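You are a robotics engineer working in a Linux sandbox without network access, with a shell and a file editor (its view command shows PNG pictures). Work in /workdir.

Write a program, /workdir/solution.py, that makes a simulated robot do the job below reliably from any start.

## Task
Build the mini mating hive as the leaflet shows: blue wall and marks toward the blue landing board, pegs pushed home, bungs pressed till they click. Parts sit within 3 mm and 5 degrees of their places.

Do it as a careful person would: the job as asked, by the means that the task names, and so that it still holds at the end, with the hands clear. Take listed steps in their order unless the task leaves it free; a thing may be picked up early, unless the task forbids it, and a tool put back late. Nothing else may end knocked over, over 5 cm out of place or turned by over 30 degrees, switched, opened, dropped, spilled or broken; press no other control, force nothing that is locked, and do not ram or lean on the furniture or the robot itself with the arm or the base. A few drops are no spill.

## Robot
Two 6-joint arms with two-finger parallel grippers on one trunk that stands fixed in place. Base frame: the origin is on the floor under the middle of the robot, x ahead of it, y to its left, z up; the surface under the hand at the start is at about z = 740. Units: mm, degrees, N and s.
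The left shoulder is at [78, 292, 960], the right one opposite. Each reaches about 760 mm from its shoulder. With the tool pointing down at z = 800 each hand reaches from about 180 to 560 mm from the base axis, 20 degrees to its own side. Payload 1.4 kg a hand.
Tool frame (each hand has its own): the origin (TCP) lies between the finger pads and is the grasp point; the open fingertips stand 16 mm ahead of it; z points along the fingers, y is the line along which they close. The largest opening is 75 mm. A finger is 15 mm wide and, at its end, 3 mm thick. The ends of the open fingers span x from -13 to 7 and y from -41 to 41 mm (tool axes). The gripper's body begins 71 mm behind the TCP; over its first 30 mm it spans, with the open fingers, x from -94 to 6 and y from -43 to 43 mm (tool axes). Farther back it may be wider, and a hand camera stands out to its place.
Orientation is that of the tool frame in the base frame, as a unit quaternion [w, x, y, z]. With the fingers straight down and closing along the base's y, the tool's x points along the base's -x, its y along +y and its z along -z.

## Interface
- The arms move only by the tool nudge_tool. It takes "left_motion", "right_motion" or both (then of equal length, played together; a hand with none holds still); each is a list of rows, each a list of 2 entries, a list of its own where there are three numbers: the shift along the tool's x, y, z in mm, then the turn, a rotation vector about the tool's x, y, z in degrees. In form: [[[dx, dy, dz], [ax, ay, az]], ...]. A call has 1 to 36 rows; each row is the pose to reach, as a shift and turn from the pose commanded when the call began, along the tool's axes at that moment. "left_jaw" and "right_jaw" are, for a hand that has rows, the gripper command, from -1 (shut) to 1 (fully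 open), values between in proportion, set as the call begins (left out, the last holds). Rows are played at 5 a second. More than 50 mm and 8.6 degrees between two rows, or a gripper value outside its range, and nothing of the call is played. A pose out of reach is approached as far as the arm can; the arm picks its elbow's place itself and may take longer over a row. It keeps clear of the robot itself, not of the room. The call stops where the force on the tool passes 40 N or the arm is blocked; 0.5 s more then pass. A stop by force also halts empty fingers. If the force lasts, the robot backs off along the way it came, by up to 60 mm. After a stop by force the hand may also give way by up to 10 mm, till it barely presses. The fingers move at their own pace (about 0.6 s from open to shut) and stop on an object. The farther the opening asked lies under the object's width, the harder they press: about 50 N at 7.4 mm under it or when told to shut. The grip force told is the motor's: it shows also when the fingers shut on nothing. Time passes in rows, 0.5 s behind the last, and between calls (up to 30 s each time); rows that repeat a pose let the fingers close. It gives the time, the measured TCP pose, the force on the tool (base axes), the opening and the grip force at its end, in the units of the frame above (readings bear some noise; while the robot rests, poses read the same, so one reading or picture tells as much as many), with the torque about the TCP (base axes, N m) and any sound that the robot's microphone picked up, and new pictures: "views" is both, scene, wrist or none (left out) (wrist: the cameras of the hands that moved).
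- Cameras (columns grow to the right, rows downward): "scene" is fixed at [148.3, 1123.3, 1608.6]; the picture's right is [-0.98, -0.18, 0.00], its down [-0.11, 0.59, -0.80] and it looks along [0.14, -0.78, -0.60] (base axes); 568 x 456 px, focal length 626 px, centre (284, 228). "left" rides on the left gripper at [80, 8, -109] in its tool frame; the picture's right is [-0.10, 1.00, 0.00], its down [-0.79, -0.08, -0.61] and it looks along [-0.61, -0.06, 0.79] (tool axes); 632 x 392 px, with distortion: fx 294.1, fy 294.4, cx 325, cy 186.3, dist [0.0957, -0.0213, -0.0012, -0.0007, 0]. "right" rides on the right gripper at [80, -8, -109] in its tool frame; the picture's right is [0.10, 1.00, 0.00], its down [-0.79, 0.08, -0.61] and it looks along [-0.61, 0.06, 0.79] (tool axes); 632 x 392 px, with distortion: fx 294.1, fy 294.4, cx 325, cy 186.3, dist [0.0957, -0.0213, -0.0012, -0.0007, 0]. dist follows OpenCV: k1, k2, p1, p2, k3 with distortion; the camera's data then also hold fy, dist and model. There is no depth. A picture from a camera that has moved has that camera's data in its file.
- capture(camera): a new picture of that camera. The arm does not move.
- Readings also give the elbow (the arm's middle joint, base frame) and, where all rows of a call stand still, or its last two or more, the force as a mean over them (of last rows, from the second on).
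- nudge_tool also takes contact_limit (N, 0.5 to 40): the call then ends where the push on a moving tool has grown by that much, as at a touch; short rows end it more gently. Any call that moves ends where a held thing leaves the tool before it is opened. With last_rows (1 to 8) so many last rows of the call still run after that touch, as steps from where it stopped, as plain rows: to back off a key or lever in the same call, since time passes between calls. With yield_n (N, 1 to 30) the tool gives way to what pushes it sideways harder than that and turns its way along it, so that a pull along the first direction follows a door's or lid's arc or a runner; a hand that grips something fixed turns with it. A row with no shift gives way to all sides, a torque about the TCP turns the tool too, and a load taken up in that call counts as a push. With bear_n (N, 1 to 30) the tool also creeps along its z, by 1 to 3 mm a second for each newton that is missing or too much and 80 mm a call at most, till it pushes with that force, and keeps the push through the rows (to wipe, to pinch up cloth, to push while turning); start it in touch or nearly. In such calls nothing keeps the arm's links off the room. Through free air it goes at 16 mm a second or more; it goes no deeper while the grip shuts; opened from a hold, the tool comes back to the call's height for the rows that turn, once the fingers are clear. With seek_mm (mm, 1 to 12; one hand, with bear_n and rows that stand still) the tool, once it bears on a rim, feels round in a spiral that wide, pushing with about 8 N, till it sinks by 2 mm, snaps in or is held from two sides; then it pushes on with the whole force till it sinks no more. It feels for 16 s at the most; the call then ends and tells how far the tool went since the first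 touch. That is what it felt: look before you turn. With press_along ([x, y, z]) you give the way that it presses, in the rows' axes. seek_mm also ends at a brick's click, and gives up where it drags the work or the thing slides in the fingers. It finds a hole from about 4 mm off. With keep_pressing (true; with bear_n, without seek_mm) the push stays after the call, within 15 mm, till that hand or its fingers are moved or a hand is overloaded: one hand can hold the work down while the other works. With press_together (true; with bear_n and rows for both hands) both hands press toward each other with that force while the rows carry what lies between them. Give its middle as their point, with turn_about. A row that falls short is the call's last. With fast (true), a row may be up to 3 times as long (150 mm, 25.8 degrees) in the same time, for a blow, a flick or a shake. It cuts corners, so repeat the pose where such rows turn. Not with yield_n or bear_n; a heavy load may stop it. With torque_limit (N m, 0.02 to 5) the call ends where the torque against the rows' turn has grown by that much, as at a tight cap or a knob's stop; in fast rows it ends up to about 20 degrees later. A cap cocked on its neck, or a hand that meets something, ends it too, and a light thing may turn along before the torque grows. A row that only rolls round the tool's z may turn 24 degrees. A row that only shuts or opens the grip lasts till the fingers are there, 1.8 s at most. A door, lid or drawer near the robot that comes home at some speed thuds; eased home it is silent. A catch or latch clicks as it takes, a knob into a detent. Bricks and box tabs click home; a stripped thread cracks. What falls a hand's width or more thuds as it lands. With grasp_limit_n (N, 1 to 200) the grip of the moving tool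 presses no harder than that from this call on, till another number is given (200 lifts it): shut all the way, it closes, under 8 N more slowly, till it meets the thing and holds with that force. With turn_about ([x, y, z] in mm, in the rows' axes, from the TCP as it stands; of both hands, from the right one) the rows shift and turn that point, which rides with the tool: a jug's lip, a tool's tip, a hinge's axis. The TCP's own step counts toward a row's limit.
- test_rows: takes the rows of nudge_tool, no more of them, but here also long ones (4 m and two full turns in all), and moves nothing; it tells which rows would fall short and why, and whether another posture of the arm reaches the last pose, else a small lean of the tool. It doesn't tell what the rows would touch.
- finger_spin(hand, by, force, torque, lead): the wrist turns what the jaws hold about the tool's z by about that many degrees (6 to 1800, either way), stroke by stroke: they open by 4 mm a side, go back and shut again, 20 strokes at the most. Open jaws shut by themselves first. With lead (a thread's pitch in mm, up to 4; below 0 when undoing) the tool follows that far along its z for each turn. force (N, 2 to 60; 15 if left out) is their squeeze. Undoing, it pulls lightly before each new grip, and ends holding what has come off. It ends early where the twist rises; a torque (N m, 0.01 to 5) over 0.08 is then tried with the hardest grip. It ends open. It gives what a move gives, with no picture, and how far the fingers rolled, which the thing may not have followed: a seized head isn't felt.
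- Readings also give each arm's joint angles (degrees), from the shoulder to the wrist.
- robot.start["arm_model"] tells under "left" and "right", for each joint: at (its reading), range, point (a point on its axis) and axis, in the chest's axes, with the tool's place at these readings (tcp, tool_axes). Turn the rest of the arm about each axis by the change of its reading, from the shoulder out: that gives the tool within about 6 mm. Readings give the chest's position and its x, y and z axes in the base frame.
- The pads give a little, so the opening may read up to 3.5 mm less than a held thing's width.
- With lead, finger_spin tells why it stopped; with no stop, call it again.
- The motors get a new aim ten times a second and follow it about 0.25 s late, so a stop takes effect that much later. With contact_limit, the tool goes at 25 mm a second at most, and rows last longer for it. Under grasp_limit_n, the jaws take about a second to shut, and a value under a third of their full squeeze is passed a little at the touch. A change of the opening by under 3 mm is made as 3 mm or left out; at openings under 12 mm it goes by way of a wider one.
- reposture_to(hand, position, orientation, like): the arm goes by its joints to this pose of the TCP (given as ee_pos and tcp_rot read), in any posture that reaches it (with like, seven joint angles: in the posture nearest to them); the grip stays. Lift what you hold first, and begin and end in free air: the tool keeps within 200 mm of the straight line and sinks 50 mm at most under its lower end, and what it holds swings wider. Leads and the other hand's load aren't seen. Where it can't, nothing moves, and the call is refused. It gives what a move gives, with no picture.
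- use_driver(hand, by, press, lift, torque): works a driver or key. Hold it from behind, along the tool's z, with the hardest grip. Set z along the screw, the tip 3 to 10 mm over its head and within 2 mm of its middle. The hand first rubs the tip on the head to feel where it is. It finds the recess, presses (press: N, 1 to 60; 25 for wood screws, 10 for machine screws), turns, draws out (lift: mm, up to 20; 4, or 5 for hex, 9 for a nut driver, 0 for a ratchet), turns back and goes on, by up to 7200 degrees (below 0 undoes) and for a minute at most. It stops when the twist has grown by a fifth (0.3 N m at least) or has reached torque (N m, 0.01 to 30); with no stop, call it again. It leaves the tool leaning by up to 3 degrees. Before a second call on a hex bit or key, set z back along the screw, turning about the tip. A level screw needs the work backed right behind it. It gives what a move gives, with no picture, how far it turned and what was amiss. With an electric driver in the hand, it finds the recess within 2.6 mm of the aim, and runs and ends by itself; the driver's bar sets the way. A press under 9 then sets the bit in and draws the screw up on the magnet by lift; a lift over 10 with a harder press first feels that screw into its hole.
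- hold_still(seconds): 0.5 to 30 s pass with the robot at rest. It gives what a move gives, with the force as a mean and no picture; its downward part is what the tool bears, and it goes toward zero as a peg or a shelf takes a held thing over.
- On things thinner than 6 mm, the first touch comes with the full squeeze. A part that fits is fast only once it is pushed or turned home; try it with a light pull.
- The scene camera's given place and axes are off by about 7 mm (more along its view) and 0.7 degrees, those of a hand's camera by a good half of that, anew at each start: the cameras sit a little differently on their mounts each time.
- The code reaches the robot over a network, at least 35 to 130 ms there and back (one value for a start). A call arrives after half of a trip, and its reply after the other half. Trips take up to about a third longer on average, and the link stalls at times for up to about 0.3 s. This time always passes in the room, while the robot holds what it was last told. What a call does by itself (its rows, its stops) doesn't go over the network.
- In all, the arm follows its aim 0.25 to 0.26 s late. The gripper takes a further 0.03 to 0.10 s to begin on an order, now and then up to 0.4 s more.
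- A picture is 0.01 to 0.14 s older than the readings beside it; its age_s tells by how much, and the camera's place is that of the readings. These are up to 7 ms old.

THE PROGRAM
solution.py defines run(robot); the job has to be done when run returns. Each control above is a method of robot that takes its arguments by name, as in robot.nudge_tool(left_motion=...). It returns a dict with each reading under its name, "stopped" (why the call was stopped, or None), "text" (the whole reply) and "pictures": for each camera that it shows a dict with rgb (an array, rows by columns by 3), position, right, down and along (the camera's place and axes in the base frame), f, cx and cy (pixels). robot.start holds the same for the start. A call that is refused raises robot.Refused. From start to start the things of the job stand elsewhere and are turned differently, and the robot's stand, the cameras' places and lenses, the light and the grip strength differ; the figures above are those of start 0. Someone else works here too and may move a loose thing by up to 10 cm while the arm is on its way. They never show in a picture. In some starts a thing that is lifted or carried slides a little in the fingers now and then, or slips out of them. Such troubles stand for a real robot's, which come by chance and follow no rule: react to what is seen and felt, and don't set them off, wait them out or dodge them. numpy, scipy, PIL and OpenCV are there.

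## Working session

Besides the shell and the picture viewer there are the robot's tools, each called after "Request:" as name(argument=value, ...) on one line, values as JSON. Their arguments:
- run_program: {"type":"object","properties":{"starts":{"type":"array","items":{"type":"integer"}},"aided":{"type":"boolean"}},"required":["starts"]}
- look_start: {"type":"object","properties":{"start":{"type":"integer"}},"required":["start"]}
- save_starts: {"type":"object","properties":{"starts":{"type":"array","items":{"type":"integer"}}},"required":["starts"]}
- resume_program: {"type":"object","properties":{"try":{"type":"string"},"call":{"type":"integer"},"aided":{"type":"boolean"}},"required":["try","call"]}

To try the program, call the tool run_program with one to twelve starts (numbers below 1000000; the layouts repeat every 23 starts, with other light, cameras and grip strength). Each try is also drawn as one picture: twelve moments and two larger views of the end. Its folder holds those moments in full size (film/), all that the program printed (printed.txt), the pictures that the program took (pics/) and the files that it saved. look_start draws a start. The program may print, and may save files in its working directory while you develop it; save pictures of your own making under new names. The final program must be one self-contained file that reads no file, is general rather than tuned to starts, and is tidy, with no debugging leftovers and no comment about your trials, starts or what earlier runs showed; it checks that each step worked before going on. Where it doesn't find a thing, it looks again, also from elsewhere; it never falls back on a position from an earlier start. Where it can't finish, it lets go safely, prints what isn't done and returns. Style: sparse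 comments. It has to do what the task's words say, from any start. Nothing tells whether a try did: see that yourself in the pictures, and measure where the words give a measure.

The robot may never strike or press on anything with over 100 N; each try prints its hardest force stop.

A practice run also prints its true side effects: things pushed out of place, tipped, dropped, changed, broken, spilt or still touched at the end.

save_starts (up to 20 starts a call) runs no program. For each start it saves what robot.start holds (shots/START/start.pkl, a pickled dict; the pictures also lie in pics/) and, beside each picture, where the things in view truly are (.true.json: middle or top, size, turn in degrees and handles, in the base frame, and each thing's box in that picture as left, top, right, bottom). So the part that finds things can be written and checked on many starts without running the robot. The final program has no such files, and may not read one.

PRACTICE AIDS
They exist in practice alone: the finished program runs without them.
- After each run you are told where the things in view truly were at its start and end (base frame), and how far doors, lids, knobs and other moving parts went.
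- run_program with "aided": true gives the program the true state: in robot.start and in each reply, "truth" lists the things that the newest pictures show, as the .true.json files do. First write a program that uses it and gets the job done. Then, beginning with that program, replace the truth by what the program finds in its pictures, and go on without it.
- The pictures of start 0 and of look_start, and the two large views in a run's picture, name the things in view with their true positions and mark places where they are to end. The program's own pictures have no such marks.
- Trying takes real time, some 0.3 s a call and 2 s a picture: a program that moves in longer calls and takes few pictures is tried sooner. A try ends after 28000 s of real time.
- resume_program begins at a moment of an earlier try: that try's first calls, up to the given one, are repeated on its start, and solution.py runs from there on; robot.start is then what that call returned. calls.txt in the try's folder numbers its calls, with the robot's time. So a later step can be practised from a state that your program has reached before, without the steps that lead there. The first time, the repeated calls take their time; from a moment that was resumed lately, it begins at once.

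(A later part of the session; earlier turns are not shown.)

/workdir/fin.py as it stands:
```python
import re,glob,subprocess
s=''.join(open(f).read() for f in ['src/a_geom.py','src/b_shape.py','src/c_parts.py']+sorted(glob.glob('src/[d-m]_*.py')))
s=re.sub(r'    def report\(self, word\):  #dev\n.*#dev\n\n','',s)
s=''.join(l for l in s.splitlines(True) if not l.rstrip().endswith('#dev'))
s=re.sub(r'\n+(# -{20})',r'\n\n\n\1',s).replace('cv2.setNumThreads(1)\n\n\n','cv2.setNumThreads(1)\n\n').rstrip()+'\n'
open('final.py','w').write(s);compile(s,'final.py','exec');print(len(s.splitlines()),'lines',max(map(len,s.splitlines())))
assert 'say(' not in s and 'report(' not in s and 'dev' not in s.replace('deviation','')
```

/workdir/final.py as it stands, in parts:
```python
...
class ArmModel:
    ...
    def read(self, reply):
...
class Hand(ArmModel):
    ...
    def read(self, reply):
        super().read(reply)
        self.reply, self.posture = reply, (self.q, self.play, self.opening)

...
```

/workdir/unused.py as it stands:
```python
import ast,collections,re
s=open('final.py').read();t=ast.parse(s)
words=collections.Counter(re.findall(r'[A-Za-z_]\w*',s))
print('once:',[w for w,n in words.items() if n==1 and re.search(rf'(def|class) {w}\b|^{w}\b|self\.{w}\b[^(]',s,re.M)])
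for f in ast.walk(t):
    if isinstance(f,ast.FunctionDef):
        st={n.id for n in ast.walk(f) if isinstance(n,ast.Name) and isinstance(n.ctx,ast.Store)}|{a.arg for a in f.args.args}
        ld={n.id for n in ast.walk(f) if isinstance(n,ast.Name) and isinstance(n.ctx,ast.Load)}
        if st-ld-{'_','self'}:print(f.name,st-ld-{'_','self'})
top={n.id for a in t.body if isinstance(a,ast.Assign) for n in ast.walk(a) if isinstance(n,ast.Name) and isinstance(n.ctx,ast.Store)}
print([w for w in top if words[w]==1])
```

```bash
cd /workdir && python3 - <<'E'
import re
for f in ('v/r0.txt','v/r1.txt'):
    for l in open(f):
        w=l.split(); out=[]
        for t in w[2:]:
            m=re.match(r'(\w+):(\d+)(?:\((\d+)/(\d+)\))?',t)
            if int(m[2])<62 or m[3] and (int(m[3])>13 or int(m[4])>12 and m[1]!='frame_rack'): out.append(t)
        print(w[0],out)
E
python3 fin.py; python3 unused.py; wc final.py; grep -n "say(\|#dev\|print(" final.py; sed -n 1,30p final.py
```

```text
0 []
2 []
4 []
6 []
8 []
10 ['small_rack:58']
15 []
1 []
3 []
5 []
7 ['ladder:56']
9 []
14 []
19 []
21 []
2688 lines 175
once: ['__len__']
[]
  2688  18150 146754 final.py
2684:        print(f"Stopped: {reason}. Not fitted: {', '.join(seat.name for seat in builder.unfilled)}.")
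2686:        print("The hive is built.")
"""Builds the mini mating hive with two arms and their hand cameras."""
import collections
import contextlib
import functools
import itertools

import cv2
import numpy as np
from scipy.sparse.csgraph import dijkstra
from scipy.spatial import ConvexHull
from scipy.spatial.distance import cdist
from scipy.spatial.transform import Rotation

cv2.setNumThreads(1)

# ---------------------------------------------------------------- geometry (mm, degrees)

RAD = np.pi / 180
TABLE_Z = 740.
NEWTON_PER_MM3 = 6e-6
UP = np.array([0., 0., 1.])
norm = np.linalg.norm


def unit(v):
    return np.asarray(v, float) / (norm(v) + 1e-12)


def skew(v):
    return np.array([[0, -v[2], v[1]], [v[2], 0, -v[0]], [-v[1], v[0], 0]])
```

```bash
cd /workdir && python3 fin.py && cp final.py solution.py && wc -l solution.py && python3 -c "import ast;ast.parse(open('solution.py').read())" && grep -n "say(\|#dev\|open(\|truth" solution.py | head; sed -n 1,40p solution.py
```

```text
2688 lines 175
2688 solution.py
"""Builds the mini mating hive with two arms and their hand cameras."""
import collections
import contextlib
import functools
import itertools

import cv2
import numpy as np
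from scipy.sparse.csgraph import dijkstra
from scipy.spatial import ConvexHull
from scipy.spatial.distance import cdist
from scipy.spatial.transform import Rotation

cv2.setNumThreads(1)

# ---------------------------------------------------------------- geometry (mm, degrees)

RAD = np.pi / 180
TABLE_Z = 740.
NEWTON_PER_MM3 = 6e-6
UP = np.array([0., 0., 1.])
norm = np.linalg.norm


def unit(v):
    return np.asarray(v, float) / (norm(v) + 1e-12)


def skew(v):
    return np.array([[0, -v[2], v[1]], [v[2], 0, -v[0]], [-v[1], v[0], 0]])


def rot(v):
    return cv2.Rodrigues(np.array(v, float) * RAD)[0]


def rotvec(R):
    return Rotation.from_matrix(R).as_rotvec(degrees=True)
```

```bash
cd /workdir && cat src/m_main.py
```

```text
def run(robot):
    builder = Builder(robot)
    try:
        builder.survey()
        builder.clear_site()
        while builder.unfilled:
            builder.fill(builder.unfilled[0])
    except (*SETBACKS, robot.Refused) as reason:
        print(f"Stopped: {reason}. Not fitted: {', '.join(seat.name for seat in builder.unfilled)}.")
    else:
        print("The hive is built.")
    finally:
        builder.stand_clear()
```

Request:
run_program(starts=[100,101,102,103,104,105,106,107,108,109,110,111], aided=false)

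```text
start 100: the program ran to its end; ended at 1861 s after 848 calls; force stops 0; side effects: none; picture: runs/028_start100/film.png
truly, at the start (base frame, mm): hive floor middle [511.0, 77.0, 747.0], turned -95.0 degrees; long side wall middle [585.0, 387.0, 807.0], turned -73.0 degrees; long side wall middle [617.0, 396.0, 807.0], turned -73.0 degrees; entrance wall middle [488.0, 356.0, 811.0], turned -73.0 degrees; vent wall middle [519.0, 366.0, 811.0], turned -73.0 degrees; feeder partition middle [554.0, 377.0, 800.0], turned -73.0 degrees; floor screen middle [331.0, 186.0, 750.0], turned -84.0 degrees; feeder cup middle [660.0, -403.0, 788.0], turned -152.0 degrees; feeder ladder middle [651.0, -329.0, 789.0], turned -178.0 degrees; mini frame middle [463.0, -187.0, 788.0], turned -94.0 degrees; mini frame middle [501.0, -190.0, 788.0], turned -94.0 degrees; mini frame middle [538.0, -193.0, 788.0], turned -94.0 degrees; mini frame middle [576.0, -196.0, 788.0], turned -94.0 degrees; entrance slide middle [316.0, 80.0, 798.0], turned -95.0 degrees; vent slide middle [362.0, 77.0, 798.0], turned -95.0 degrees; inner cover middle [341.0, -226.0, 751.0], turned -87.0 degrees
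truly, at the end (base frame, mm): hive floor middle [509.0, 74.0, 747.0], turned -95.0 degrees; long side wall middle [568.0, 56.0, 798.0], turned -95.0 degrees; long side wall middle [448.0, 66.0, 798.0], turned -95.0 degrees; entrance wall middle [517.0, 167.0, 816.0], turned 175.0 degrees; vent wall middle [500.0, -44.0, 816.0], turned -5.0 degrees; feeder partition middle [504.0, 7.0, 805.0], turned -5.0 degrees; vent slide middle [499.0, -54.0, 803.0], turned -5.0 degrees; inner cover middle [508.0, 61.0, 866.0], turned -95.0 degrees; hive lid middle [508.0, 61.0, 871.0], turned -95.0 degrees; locking peg middle [516.0, 162.0, 873.0], turned -95.0 degrees; locking peg middle [500.0, -40.0, 873.0], turned 85.0 degrees; bung middle [513.0, 119.0, 880.0], turned 16.0 degrees; bung middle [532.0, -15.0, 880.0], turned -2.0 degrees; wall rack middle [540.0, 391.0, 762.0], turned -70.0 degrees
The hive is built.

start 101: the program ran to its end; ended at 1691 s after 791 calls; force stops 0; side effects: none; picture: runs/028_start101/film.png
truly, at the start (base frame, mm): hive floor middle [395.0, 47.0, 747.0], turned -91.0 degrees; long side wall middle [470.0, 332.0, 807.0], turned -88.0 degrees; long side wall middle [503.0, 334.0, 807.0], turned -88.0 degrees; entrance wall middle [368.0, 328.0, 811.0], turned -88.0 degrees; vent wall middle [401.0, 330.0, 811.0], turned -88.0 degrees; feeder partition middle [437.0, 331.0, 800.0], turned -88.0 degrees; floor screen middle [229.0, 126.0, 750.0], turned -68.0 degrees; feeder cup middle [577.0, -341.0, 788.0], turned -160.0 degrees; feeder ladder middle [377.0, -469.0, 789.0], turned -151.0 degrees; mini frame middle [425.0, -208.0, 788.0], turned -83.0 degrees; mini frame middle [463.0, -204.0, 788.0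], turned -83.0 degrees; mini frame middle [501.0, -199.0, 788.0], turned -83.0 degrees; mini frame middle [538.0, -195.0, 788.0], turned -83.0 degrees; entrance slide middle [314.0, 22.0, 757.0], turned 90.0 degrees; vent slide middle [545.0, 179.0, 744.0], turned -23.0 degrees; inner cover middle [259.0, -263.0, 751.0], turned -93.0 degrees
truly, at the end (base frame, mm): hive floor middle [397.0, 51.0, 747.0], turned -91.0 degrees; long side wall middle [457.0, 37.0, 798.0], turned -91.0 degrees; long side wall middle [337.0, 40.0, 798.0], turned -91.0 degrees; entrance wall middle [399.0, 144.0, 816.0], turned 179.0 degrees; vent wall middle [395.0, -68.0, 816.0], turned -1.0 degrees; feeder partition middle [396.0, -16.0, 805.0], turned -1.0 degrees; entrance slide middle [399.0, 154.0, 803.0], turned 179.0 degrees; inner cover middle [397.0, 38.0, 866.0], turned -91.0 degrees; hive lid middle [396.0, 38.0, 871.0], turned -91.0 degrees; locking peg middle [395.0, -63.0, 873.0], turned 89.0 degrees; locking peg middle [399.0, 141.0, 873.0], turned -91.0 degrees; bung middle [399.0, 96.0, 879.0], turned -8.0 degrees; bung middle [426.0, -37.0, 880.0], turned -47.0 degrees; wall rack middle [437.0, 331.0, 762.0], turned -88.0 degrees
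The hive is built.

start 102: the program ran to its end; ended at 1419 s after 665 calls; force stops 0; side effects: none; picture: runs/028_start102/film.png
truly, at the start (base frame, mm): hive floor middle [434.0, 22.0, 747.0], turned -89.0 degrees; long side wall middle [474.0, 368.0, 807.0], turned -85.0 degrees; long side wall middle [507.0, 371.0, 807.0], turned -85.0 degrees; entrance wall middle [372.0, 360.0, 811.0], turned -85.0 degrees; vent wall middle [405.0, 363.0, 811.0], turned -85.0 degrees; feeder partition middle [441.0, 366.0, 800.0], turned -85.0 degrees; floor screen middle [266.0, 117.0, 750.0], turned -98.0 degrees; feeder cup middle [519.0, -438.0, 788.0], turned -119.0 degrees; feeder ladder middle [390.0, -465.0, 789.0], turned -117.0 degrees; mini frame middle [403.0, -201.0, 788.0], turned -107.0 degrees; mini frame middle [440.0, -212.0, 788.0], turned -107.0 degrees; mini frame middle [476.0, -223.0, 788.0], turned -107.0 degrees; mini frame middle [513.0, -234.0, 788.0], turned -107.0 degrees; entrance slide middle [209.0, 23.0, 776.0], turned 12.0 degrees; vent slide middle [300.0, -12.0, 765.0], turned -81.0 degrees; inner cover middle [255.0, -313.0, 751.0], turned -100.0 degrees
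truly, at the end (base frame, mm): hive floor middle [434.0, 24.0, 747.0], turned -89.0 degrees; long side wall middle [375.0, 10.0, 798.0], turned -89.0 degrees; entrance wall middle [433.0, 117.0, 816.0], turned -179.0 degrees; vent wall middle [436.0, -95.0, 816.0], turned 1.0 degrees; feeder partition middle [436.0, -43.0, 805.0], turned -179.0 degrees; entrance slide middle [433.0, 127.0, 803.0], turned -179.0 degrees; inner cover middle [434.0, 11.0, 866.0], turned -89.0 degrees; hive lid middle [435.0, 11.0, 871.0], turned -89.0 degrees; locking peg middle [433.0, 112.0, 873.0], turned -89.0 degrees; locking peg middle [436.0, -90.0, 873.0], turned 91.0 degrees; bung middle [433.0, 69.0, 880.0], turned -66.0 degrees; bung middle [466.0, -62.0, 880.0], turned -14.0 degrees; wall rack middle [441.0, 366.0, 762.0], turned -85.0 degrees
The hive is built.

start 103: the program ran to its end; ended at 1445 s after 695 calls; force stops 0; side effects: none; picture: runs/028_start103/film.png
truly, at the start (base frame, mm): hive floor middle [445.0, 30.0, 747.0], turned -90.0 degrees; long side wall middle [572.0, 365.0, 807.0], turned -96.0 degrees; long side wall middle [605.0, 362.0, 807.0], turned -96.0 degrees; entrance wall middle [471.0, 375.0, 811.0], turned -96.0 degrees; vent wall middle [503.0, 372.0, 811.0], turned -96.0 degrees; feeder partition middle [540.0, 369.0, 800.0], turned -96.0 degrees; floor screen middle [285.0, 135.0, 750.0], turned -83.0 degrees; feeder cup middle [588.0, -434.0, 788.0], turned -44.0 degrees; feeder ladder middle [436.0, -384.0, 789.0], turned 4.0 degrees; mini frame middle [464.0, -251.0, 788.0], turned -81.0 degrees; mini frame middle [502.0, -245.0, 788.0], turned -81.0 degrees; mini frame middle [540.0, -239.0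, 788.0], turned -81.0 degrees; mini frame middle [577.0, -234.0, 788.0], turned -81.0 degrees; entrance slide middle [246.0, 31.0, 798.0], turned -92.0 degrees; vent slide middle [335.0, -74.0, 752.0], turned -1.0 degrees; inner cover middle [301.0, -291.0, 751.0], turned -86.0 degrees
truly, at the end (base frame, mm): hive floor middle [446.0, 35.0, 747.0], turned -90.0 degrees; long side wall middle [506.0, 23.0, 798.0], turned -90.0 degrees; long side wall middle [386.0, 23.0, 798.0], turned -90.0 degrees; entrance wall middle [446.0, 129.0, 817.0], turned 180.0 degrees; vent wall middle [446.0, -84.0, 816.0], turned 0.0 degrees; feeder partition middle [445.0, -32.0, 805.0], turned 180.0 degrees; entrance slide middle [445.0, 139.0, 803.0], turned 180.0 degrees; inner cover middle [446.0, 22.0, 867.0], turned -90.0 degrees; hive lid middle [446.0, 22.0, 872.0], turned -90.0 degrees; locking peg middle [446.0, 124.0, 873.0], turned -85.0 degrees; locking peg middle [446.0, -79.0, 873.0], turned 90.0 degrees; bung middle [476.0, -53.0, 880.0], turned 175.0 degrees; bung middle [446.0, 80.0, 880.0], turned 85.0 degrees
The hive is built.

start 104: the program ran to its end; ended at 1767 s after 798 calls; force stops 0; side effects: none; picture: runs/028_start104/film.png
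truly, at the start (base frame, mm): hive floor middle [508.0, 74.0, 747.0], turned -96.0 degrees; long side wall middle [577.0, 410.0, 807.0], turned -85.0 degrees; long side wall middle [610.0, 413.0, 807.0], turned -85.0 degrees; entrance wall middle [475.0, 401.0, 811.0], turned -85.0 degrees; vent wall middle [508.0, 404.0, 811.0], turned -85.0 degrees; feeder partition middle [544.0, 407.0, 800.0], turned -85.0 degrees; floor screen middle [344.0, 184.0, 750.0], turned -85.0 degrees; feeder cup middle [597.0, -323.0, 788.0], turned -56.0 degrees; feeder ladder middle [674.0, 3.0, 789.0], turned 105.0 degrees; mini frame middle [494.0, -193.0, 788.0], turned -81.0 degrees; mini frame middle [532.0, -187.0, 788.0], turned -81.0 degrees; mini frame middle [569.0, -181.0, 788.0], turned -81.0 degrees; mini frame middle [607.0, -176.0, 788.0], turned -81.0 degrees; entrance slide middle [282.0, 126.0, 744.0], turned 144.0 degrees; vent slide middle [366.0, 117.0, 745.0], turned 73.0 degrees; inner cover middle [356.0, -240.0, 751.0], turned -90.0 degrees
truly, at the end (base frame, mm): hive floor middle [507.0, 67.0, 747.0], turned -97.0 degrees; long side wall middle [565.0, 48.0, 798.0], turned -97.0 degrees; long side wall middle [446.0, 62.0, 798.0], turned -97.0 degrees; entrance wall middle [518.0, 160.0, 816.0], turned 173.0 degrees; vent wall middle [493.0, -51.0, 816.0], turned -7.0 degrees; feeder partition middle [499.0, 0.0, 805.0], turned 173.0 degrees; vent slide middle [492.0, -61.0, 803.0], turned -7.0 degrees; inner cover middle [505.0, 55.0, 866.0], turned -97.0 degrees; hive lid middle [505.0, 55.0, 871.0], turned -97.0 degrees; locking peg middle [517.0, 156.0, 873.0], turned -97.0 degrees; locking peg middle [493.0, -46.0, 873.0], turned 83.0 degrees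; bung middle [512.0, 112.0, 880.0], turned -54.0 degrees; bung middle [526.0, -23.0, 880.0], turned 37.0 degrees; wall rack middle [543.0, 409.0, 762.0], turned -85.0 degrees
The hive is built.

start 105: the program ran to its end; ended at 2149 s after 1172 calls; force stops 0; side effects: none; picture: runs/028_start105/film.png
truly, at the start (base frame, mm): hive floor middle [395.0, 30.0, 747.0], turned -90.0 degrees; long side wall middle [476.0, 306.0, 807.0], turned -90.0 degrees; long side wall middle [509.0, 306.0, 807.0], turned -90.0 degrees; entrance wall middle [373.0, 307.0, 811.0], turned -90.0 degrees; vent wall middle [406.0, 306.0, 811.0], turned -90.0 degrees; feeder partition middle [443.0, 306.0, 800.0], turned -90.0 degrees; floor screen middle [203.0, 128.0, 750.0], turned -85.0 degrees; feeder cup middle [560.0, -233.0, 788.0], turned 107.0 degrees; feeder ladder middle [660.0, -304.0, 789.0], turned -177.0 degrees; mini frame middle [375.0, -221.0, 788.0], turned -91.0 degrees; mini frame middle [413.0, -222.0, 788.0], turned -91.0 degrees; mini frame middle [451.0, -222.0, 788.0], turned -91.0 degrees; mini frame middle [489.0, -223.0, 788.0], turned -91.0 degrees; entrance slide middle [190.0, 8.0, 798.0], turned -86.0 degrees; vent slide middle [236.0, 12.0, 798.0], turned -86.0 degrees; inner cover middle [232.0, -312.0, 751.0], turned -90.0 degrees
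truly, at the end (base frame, mm): hive floor middle [401.0, 35.0, 747.0], turned -91.0 degrees; long side wall middle [461.0, 22.0, 798.0], turned -91.0 degrees; long side wall middle [341.0, 23.0, 798.0], turned -91.0 degrees; entrance wall middle [401.0, 128.0, 816.0], turned 179.0 degrees; vent wall middle [399.0, -83.0, 816.0], turned -1.0 degrees; feeder partition middle [400.0, -32.0, 805.0], turned 179.0 degrees; entrance slide middle [402.0, 138.0, 803.0], turned 179.0 degrees; inner cover middle [400.0, 22.0, 866.0], turned -91.0 degrees; hive lid middle [400.0, 23.0, 871.0], turned -90.0 degrees; locking peg middle [400.0, -78.0, 873.0], turned 89.0 degrees; locking peg middle [401.0, 124.0, 873.0], turned -90.0 degrees; bung middle [429.0, -52.0, 879.0], turned -97.0 degrees; bung middle [401.0, 80.0, 880.0], turned 119.0 degrees; wall rack middle [443.0, 306.0, 762.0], turned -90.0 degrees
The hive is built.

start 106: the program ran to its end; ended at 1625 s after 779 calls; force stops 0; side effects: none; picture: runs/028_start106/film.png
truly, at the start (base frame, mm): hive floor middle [392.0, 128.0, 747.0], turned -89.0 degrees; long side wall middle [478.0, 430.0, 807.0], turned -90.0 degrees; long side wall middle [511.0, 430.0, 807.0], turned -90.0 degrees; entrance wall middle [376.0, 430.0, 811.0], turned -90.0 degrees; vent wall middle [409.0, 430.0, 811.0], turned -90.0 degrees; feeder partition middle [445.0, 430.0, 800.0], turned -90.0 degrees; floor screen middle [232.0, 207.0, 750.0], turned 91.0 degrees; feeder cup middle [438.0, -244.0, 788.0], turned 179.0 degrees; feeder ladder middle [627.0, -141.0, 789.0], turned 91.0 degrees; mini frame middle [374.0, -105.0, 788.0], turned -97.0 degrees; mini frame middle [412.0, -110.0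, 788.0], turned -97.0 degrees; mini frame middle [449.0, -114.0, 788.0], turned -97.0 degrees; mini frame middle [487.0, -119.0, 788.0], turned -97.0 degrees; entrance slide middle [190.0, 106.0, 798.0], turned -92.0 degrees; vent slide middle [556.0, 256.0, 744.0], turned -133.0 degrees; inner cover middle [262.0, -224.0, 751.0], turned -89.0 degrees
truly, at the end (base frame, mm): hive floor middle [397.0, 129.0, 747.0], turned -89.0 degrees; long side wall middle [457.0, 118.0, 798.0], turned -89.0 degrees; long side wall middle [337.0, 116.0, 798.0], turned -89.0 degrees; entrance wall middle [396.0, 223.0, 816.0], turned -179.0 degrees; vent wall middle [399.0, 11.0, 816.0], turned 1.0 degrees; feeder partition middle [398.0, 63.0, 805.0], turned 1.0 degrees; vent slide middle [399.0, 1.0, 803.0], turned 1.0 degrees; inner cover middle [398.0, 117.0, 866.0], turned -89.0 degrees; hive lid middle [398.0, 117.0, 871.0], turned -89.0 degrees; locking peg middle [396.0, 219.0, 873.0], turned -89.0 degrees; locking peg middle [398.0, 15.0, 873.0], turned 91.0 degrees; bung middle [397.0, 175.0, 880.0], turned 147.0 degrees; bung middle [429.0, 43.0, 880.0], turned -163.0 degrees; wall rack middle [445.0, 430.0, 762.0], turned -90.0 degrees
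The hive is built.

start 107: the program ran to its end; ended at 1794 s after 830 calls; force stops 0; side effects: none; picture: runs/028_start107/film.png
truly, at the start (base frame, mm): hive floor middle [495.0, 130.0, 747.0], turned -90.0 degrees; long side wall middle [611.0, 447.0, 807.0], turned -78.0 degrees; long side wall middle [643.0, 455.0, 807.0], turned -78.0 degrees; entrance wall middle [511.0, 425.0, 811.0], turned -78.0 degrees; vent wall middle [543.0, 432.0, 811.0], turned -78.0 degrees; feeder partition middle [579.0, 440.0, 800.0], turned -78.0 degrees; floor screen middle [340.0, 241.0, 750.0], turned -76.0 degrees; feeder cup middle [611.0, -237.0, 788.0], turned 123.0 degrees; feeder ladder middle [514.0, -317.0, 789.0], turned -85.0 degrees; mini frame middle [527.0, -95.0, 788.0], turned -85.0 degrees; mini frame middle [565.0, -92.0, 788.0], turned -85.0 degrees; mini frame middle [603.0, -89.0, 788.0], turned -85.0 degrees; mini frame middle [641.0, -85.0, 788.0], turned -85.0 degrees; vent slide middle [287.0, 181.0, 752.0], turned -133.0 degrees; inner cover middle [355.0, -260.0, 751.0], turned 90.0 degrees; hive lid middle [348.0, 435.0, 753.0], turned -90.0 degrees
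truly, at the end (base frame, mm): hive floor middle [504.0, 134.0, 747.0], turned -90.0 degrees; long side wall middle [564.0, 122.0, 798.0], turned -90.0 degrees; long side wall middle [444.0, 122.0, 798.0], turned -90.0 degrees; entrance wall middle [505.0, 228.0, 816.0], turned 180.0 degrees; vent wall middle [504.0, 16.0, 817.0], turned 0.0 degrees; vent slide middle [503.0, 6.0, 803.0], turned 0.0 degrees; inner cover middle [505.0, 122.0, 867.0], turned -90.0 degrees; hive lid middle [504.0, 122.0, 872.0], turned -90.0 degrees; locking peg middle [504.0, 20.0, 873.0], turned 90.0 degrees; locking peg middle [504.0, 224.0, 873.0], turned -90.0 degrees; bung middle [535.0, 48.0, 880.0], turned 130.0 degrees; bung middle [505.0, 180.0, 880.0], turned -24.0 degrees
The hive is built.

start 108: the program ran to its end; ended at 2650 s after 1055 calls; force stops 0; side effects: none; picture: runs/028_start108/film.png
truly, at the start (base frame, mm): hive floor middle [445.0, 130.0, 747.0], turned -90.0 degrees; long side wall middle [566.0, 432.0, 807.0], turned -93.0 degrees; long side wall middle [599.0, 430.0, 807.0], turned -93.0 degrees; entrance wall middle [464.0, 439.0, 811.0], turned -93.0 degrees; vent wall middle [497.0, 437.0, 811.0], turned -93.0 degrees; feeder partition middle [533.0, 434.0, 800.0], turned -93.0 degrees; floor screen middle [291.0, 238.0, 750.0], turned -100.0 degrees; feeder cup middle [505.0, -331.0, 788.0], turned 40.0 degrees; feeder ladder middle [722.0, -217.0, 789.0], turned -116.0 degrees; mini frame middle [458.0, -134.0, 788.0], turned -92.0 degrees; mini frame middle [496.0, -135.0, 788.0], turned -92.0 degrees; mini frame middle [534.0, -136.0, 788.0], turned -92.0 degrees; mini frame middle [572.0, -137.0, 788.0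], turned -92.0 degrees; entrance slide middle [223.0, 134.0, 744.0], turned -1.0 degrees; vent slide middle [308.0, 199.0, 753.0], turned -39.0 degrees; inner cover middle [300.0, -178.0, 751.0], turned -82.0 degrees
truly, at the end (base frame, mm): hive floor middle [445.0, 130.0, 747.0], turned -90.0 degrees; long side wall middle [505.0, 117.0, 798.0], turned -90.0 degrees; long side wall middle [385.0, 117.0, 798.0], turned -90.0 degrees; entrance wall middle [446.0, 223.0, 817.0], turned 180.0 degrees; vent wall middle [445.0, 11.0, 817.0], turned 0.0 degrees; feeder partition middle [445.0, 63.0, 805.0], turned 180.0 degrees; vent slide middle [445.0, 2.0, 803.0], turned 0.0 degrees; inner cover middle [446.0, 117.0, 867.0], turned -90.0 degrees; hive lid middle [446.0, 117.0, 872.0], turned -90.0 degrees; locking peg middle [445.0, 15.0, 873.0], turned 91.0 degrees; locking peg middle [446.0, 219.0, 873.0], turned -91.0 degrees; bung middle [476.0, 43.0, 880.0], turned 161.0 degrees; bung middle [446.0, 175.0, 880.0], turned 80.0 degrees; wall rack middle [537.0, 435.0, 762.0], turned -94.0 degrees
The hive is built.

start 109: the program ran to its end; ended at 1777 s after 829 calls; force stops 0; side effects: none; picture: runs/028_start109/film.png
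truly, at the start (base frame, mm): hive floor middle [495.0, 30.0, 747.0], turned -90.0 degrees; long side wall middle [590.0, 325.0, 807.0], turned -115.0 degrees; long side wall middle [620.0, 311.0, 807.0], turned -115.0 degrees; entrance wall middle [497.0, 369.0, 811.0], turned -115.0 degrees; vent wall middle [527.0, 355.0, 811.0], turned -115.0 degrees; feeder partition middle [560.0, 339.0, 800.0], turned -115.0 degrees; floor screen middle [320.0, 124.0, 750.0], turned -90.0 degrees; feeder cup middle [677.0, -270.0, 788.0], turned 144.0 degrees; feeder ladder middle [505.0, -349.0, 789.0], turned -151.0 degrees; mini frame middle [483.0, -223.0, 788.0], turned -90.0 degrees; mini frame middle [521.0, -223.0, 788.0], turned -90.0 degrees; mini frame middle [559.0, -223.0, 788.0], turned -90.0 degrees; mini frame middle [597.0, -223.0, 788.0], turned -90.0 degrees; entrance slide middle [302.0, 21.0, 798.0], turned -84.0 degrees; vent slide middle [651.0, -92.0, 744.0], turned -145.0 degrees; inner cover middle [362.0, -269.0, 751.0], turned -83.0 degrees
truly, at the end (base frame, mm): hive floor middle [491.0, 34.0, 747.0], turned -90.0 degrees; long side wall middle [551.0, 22.0, 798.0], turned -90.0 degrees; long side wall middle [431.0, 22.0, 798.0], turned -90.0 degrees; entrance wall middle [491.0, 128.0, 817.0], turned 180.0 degrees; vent wall middle [491.0, -84.0, 817.0], turned 0.0 degrees; feeder partition middle [491.0, -33.0, 805.0], turned 180.0 degrees; entrance slide middle [491.0, 138.0, 803.0], turned 180.0 degrees; inner cover middle [492.0, 23.0, 867.0], turned -90.0 degrees; hive lid middle [491.0, 22.0, 872.0], turned -90.0 degrees; locking peg middle [492.0, 124.0, 873.0], turned -90.0 degrees; locking peg middle [492.0, -80.0, 873.0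], turned 92.0 degrees; bung middle [492.0, 81.0, 880.0], turned 47.0 degrees; bung middle [522.0, -51.0, 880.0], turned -52.0 degrees
The hive is built.

start 110: the program ran to its end; ended at 1439 s after 703 calls; force stops 0; side effects: none; picture: runs/028_start110/film.png
truly, at the start (base frame, mm): hive floor middle [384.0, 36.0, 747.0], turned -88.0 degrees; long side wall middle [511.0, 321.0, 807.0], turned -74.0 degrees; long side wall middle [542.0, 330.0, 807.0], turned -74.0 degrees; entrance wall middle [412.0, 292.0, 811.0], turned -74.0 degrees; vent wall middle [444.0, 301.0, 811.0], turned -74.0 degrees; feeder partition middle [479.0, 311.0, 800.0], turned -74.0 degrees; floor screen middle [207.0, 119.0, 750.0], turned -87.0 degrees; feeder cup middle [552.0, -382.0, 788.0], turned -47.0 degrees; feeder ladder middle [461.0, -389.0, 789.0], turned -102.0 degrees; mini frame middle [437.0, -219.0, 788.0], turned -110.0 degrees; mini frame middle [473.0, -232.0, 788.0], turned -110.0 degrees; mini frame middle [509.0, -245.0, 788.0], turned -110.0 degrees; mini frame middle [545.0, -258.0, 788.0], turned -110.0 degrees; entrance slide middle [519.0, 107.0, 744.0], turned 94.0 degrees; vent slide middle [238.0, 10.0, 798.0], turned -88.0 degrees; inner cover middle [234.0, -278.0, 751.0], turned -89.0 degrees
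truly, at the end (base frame, mm): hive floor middle [384.0, 37.0, 747.0], turned -88.0 degrees; entrance wall middle [380.0, 130.0, 816.0], turned -178.0 degrees; vent wall middle [388.0, -81.0, 816.0], turned 2.0 degrees; inner cover middle [384.0, 24.0, 866.0], turned -87.0 degrees; hive lid middle [384.0, 24.0, 871.0], turned -88.0 degrees; locking peg middle [388.0, -78.0, 873.0], turned 92.0 degrees; bung middle [418.0, -49.0, 880.0], turned 47.0 degrees
The hive is built.

start 111: the program ran to its end; ended at 1727 s after 799 calls; force stops 0; side effects: none; picture: runs/028_start111/film.png
truly, at the start (base frame, mm): hive floor middle [378.0, 191.0, 747.0], turned -89.0 degrees; long side wall middle [492.0, 515.0, 807.0], turned -99.0 degrees; long side wall middle [524.0, 510.0, 807.0], turned -99.0 degrees; entrance wall middle [390.0, 531.0, 811.0], turned -99.0 degrees; vent wall middle [423.0, 526.0, 811.0], turned -99.0 degrees; feeder partition middle [459.0, 520.0, 800.0], turned -99.0 degrees; floor screen middle [209.0, 297.0, 750.0], turned -103.0 degrees; feeder cup middle [680.0, -154.0, 788.0], turned 168.0 degrees; feeder ladder middle [541.0, -219.0, 789.0], turned -106.0 degrees; mini frame middle [403.0, -58.0, 788.0], turned -90.0 degrees; mini frame middle [441.0, -58.0, 788.0], turned -90.0 degrees; mini frame middle [479.0, -58.0, 788.0], turned -90.0 degrees; mini frame middle [517.0, -58.0, 788.0], turned -90.0 degrees; entrance slide middle [512.0, 289.0, 744.0], turned 21.0 degrees; vent slide middle [247.0, 168.0, 798.0], turned -90.0 degrees; inner cover middle [265.0, -146.0, 751.0], turned -102.0 degrees
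truly, at the end (base frame, mm): hive floor middle [379.0, 193.0, 747.0], turned -90.0 degrees; long side wall middle [439.0, 181.0, 798.0], turned -90.0 degrees; long side wall middle [319.0, 180.0, 798.0], turned -90.0 degrees; entrance wall middle [379.0, 287.0, 816.0], turned -180.0 degrees; vent wall middle [380.0, 75.0, 816.0], turned 0.0 degrees; feeder partition middle [379.0, 126.0, 805.0], turned -180.0 degrees; mini frame middle [379.0, 256.0, 817.0], turned 0.0 degrees; vent slide middle [380.0, 65.0, 803.0], turned 0.0 degrees; inner cover middle [380.0, 181.0, 867.0], turned -90.0 degrees; hive lid middle [380.0, 181.0, 872.0], turned -90.0 degrees; locking peg middle [379.0, 282.0, 873.0], turned -90.0 degrees; locking peg middle [379.0, 79.0, 873.0], turned 90.0 degrees; bung middle [380.0, 239.0, 880.0], turned -115.0 degrees; bung middle [410.0, 107.0, 880.0], turned 157.0 degrees; wall rack middle [459.0, 520.0, 762.0], turned -99.0 degrees
The hive is built.
```

View /workdir/runs/028_start110/film.png

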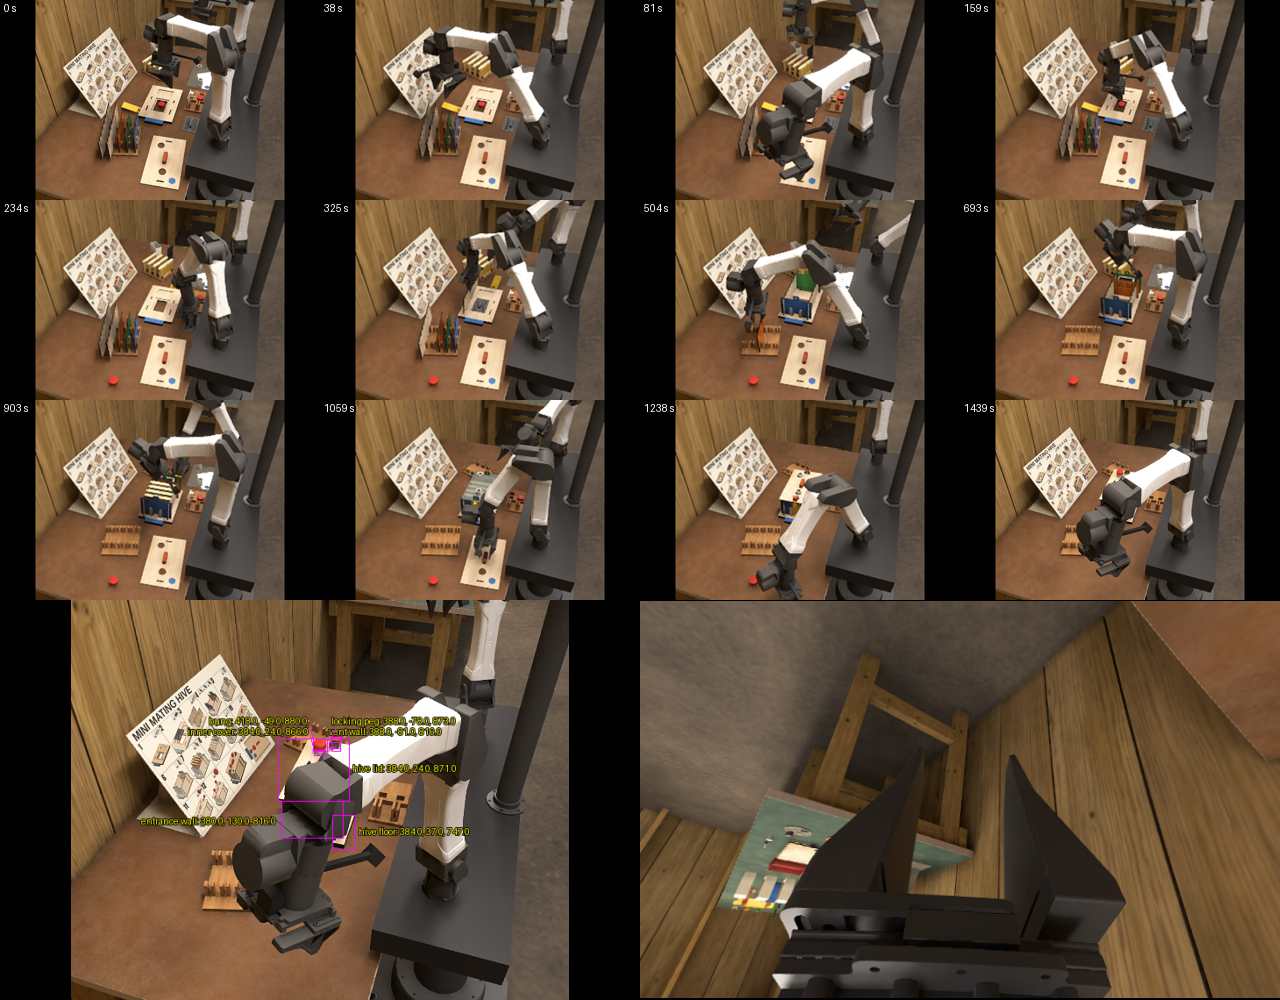

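```bash
cd /workdir && ls runs/028_start110 runs/028_start110/film && ls runs/028_start110/pics | wc -l && for s in runs/028_start1*; do echo $s; cat $s/printed.txt; done; head -20 runs/028_start110/calls.txt | cut -c1-250; tail -12 runs/028_start110/calls.txt | cut -c1-250
```

```text
runs/028_start110:
calls.txt
film
film.png
pics
printed.txt
solution.py

runs/028_start110/film:
00_0s.png
01_38s.png
02_81s.png
03_159s.png
04_234s.png
05_325s.png
06_504s.png
07_693s.png
08_903s.png
09_1059s.png
10_1238s.png
11_1439s.png
606
runs/028_start100
The hive is built.
runs/028_start101
The hive is built.
runs/028_start102
The hive is built.
runs/028_start103
The hive is built.
runs/028_start104
The hive is built.
runs/028_start105
The hive is built.
runs/028_start106
The hive is built.
runs/028_start107
The hive is built.
runs/028_start108
The hive is built.
runs/028_start109
The hive is built.
runs/028_start110
The hive is built.
runs/028_start111
The hive is built.
1 3.1 s nudge_tool
2 5.1 s nudge_tool
3 5.9 s nudge_tool
4 9.5 s nudge_tool
5 10.2 s nudge_tool
6 13.0 s nudge_tool
7 13.8 s nudge_tool
8 16.8 s nudge_tool
9 17.6 s nudge_tool
10 20.6 s nudge_tool
11 21.3 s nudge_tool
12 24.7 s nudge_tool
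13 25.5 s nudge_tool
14 28.1 s nudge_tool
15 28.8 s nudge_tool
16 31.0 s nudge_tool
17 31.8 s nudge_tool
18 34.4 s nudge_tool
19 35.2 s nudge_tool
20 37.9 s nudge_tool
692 1415.3 s nudge_tool
693 1417.0 s nudge_tool
694 1419.0 s nudge_tool
695 1421.0 s nudge_tool
696 1422.9 s nudge_tool
697 1424.9 s nudge_tool
698 1425.7 s nudge_tool
699 1427.1 s nudge_tool
700 1429.7 s nudge_tool
701 1430.5 s nudge_tool
702 1435.3 s nudge_tool
703 1439.2 s nudge_tool
```

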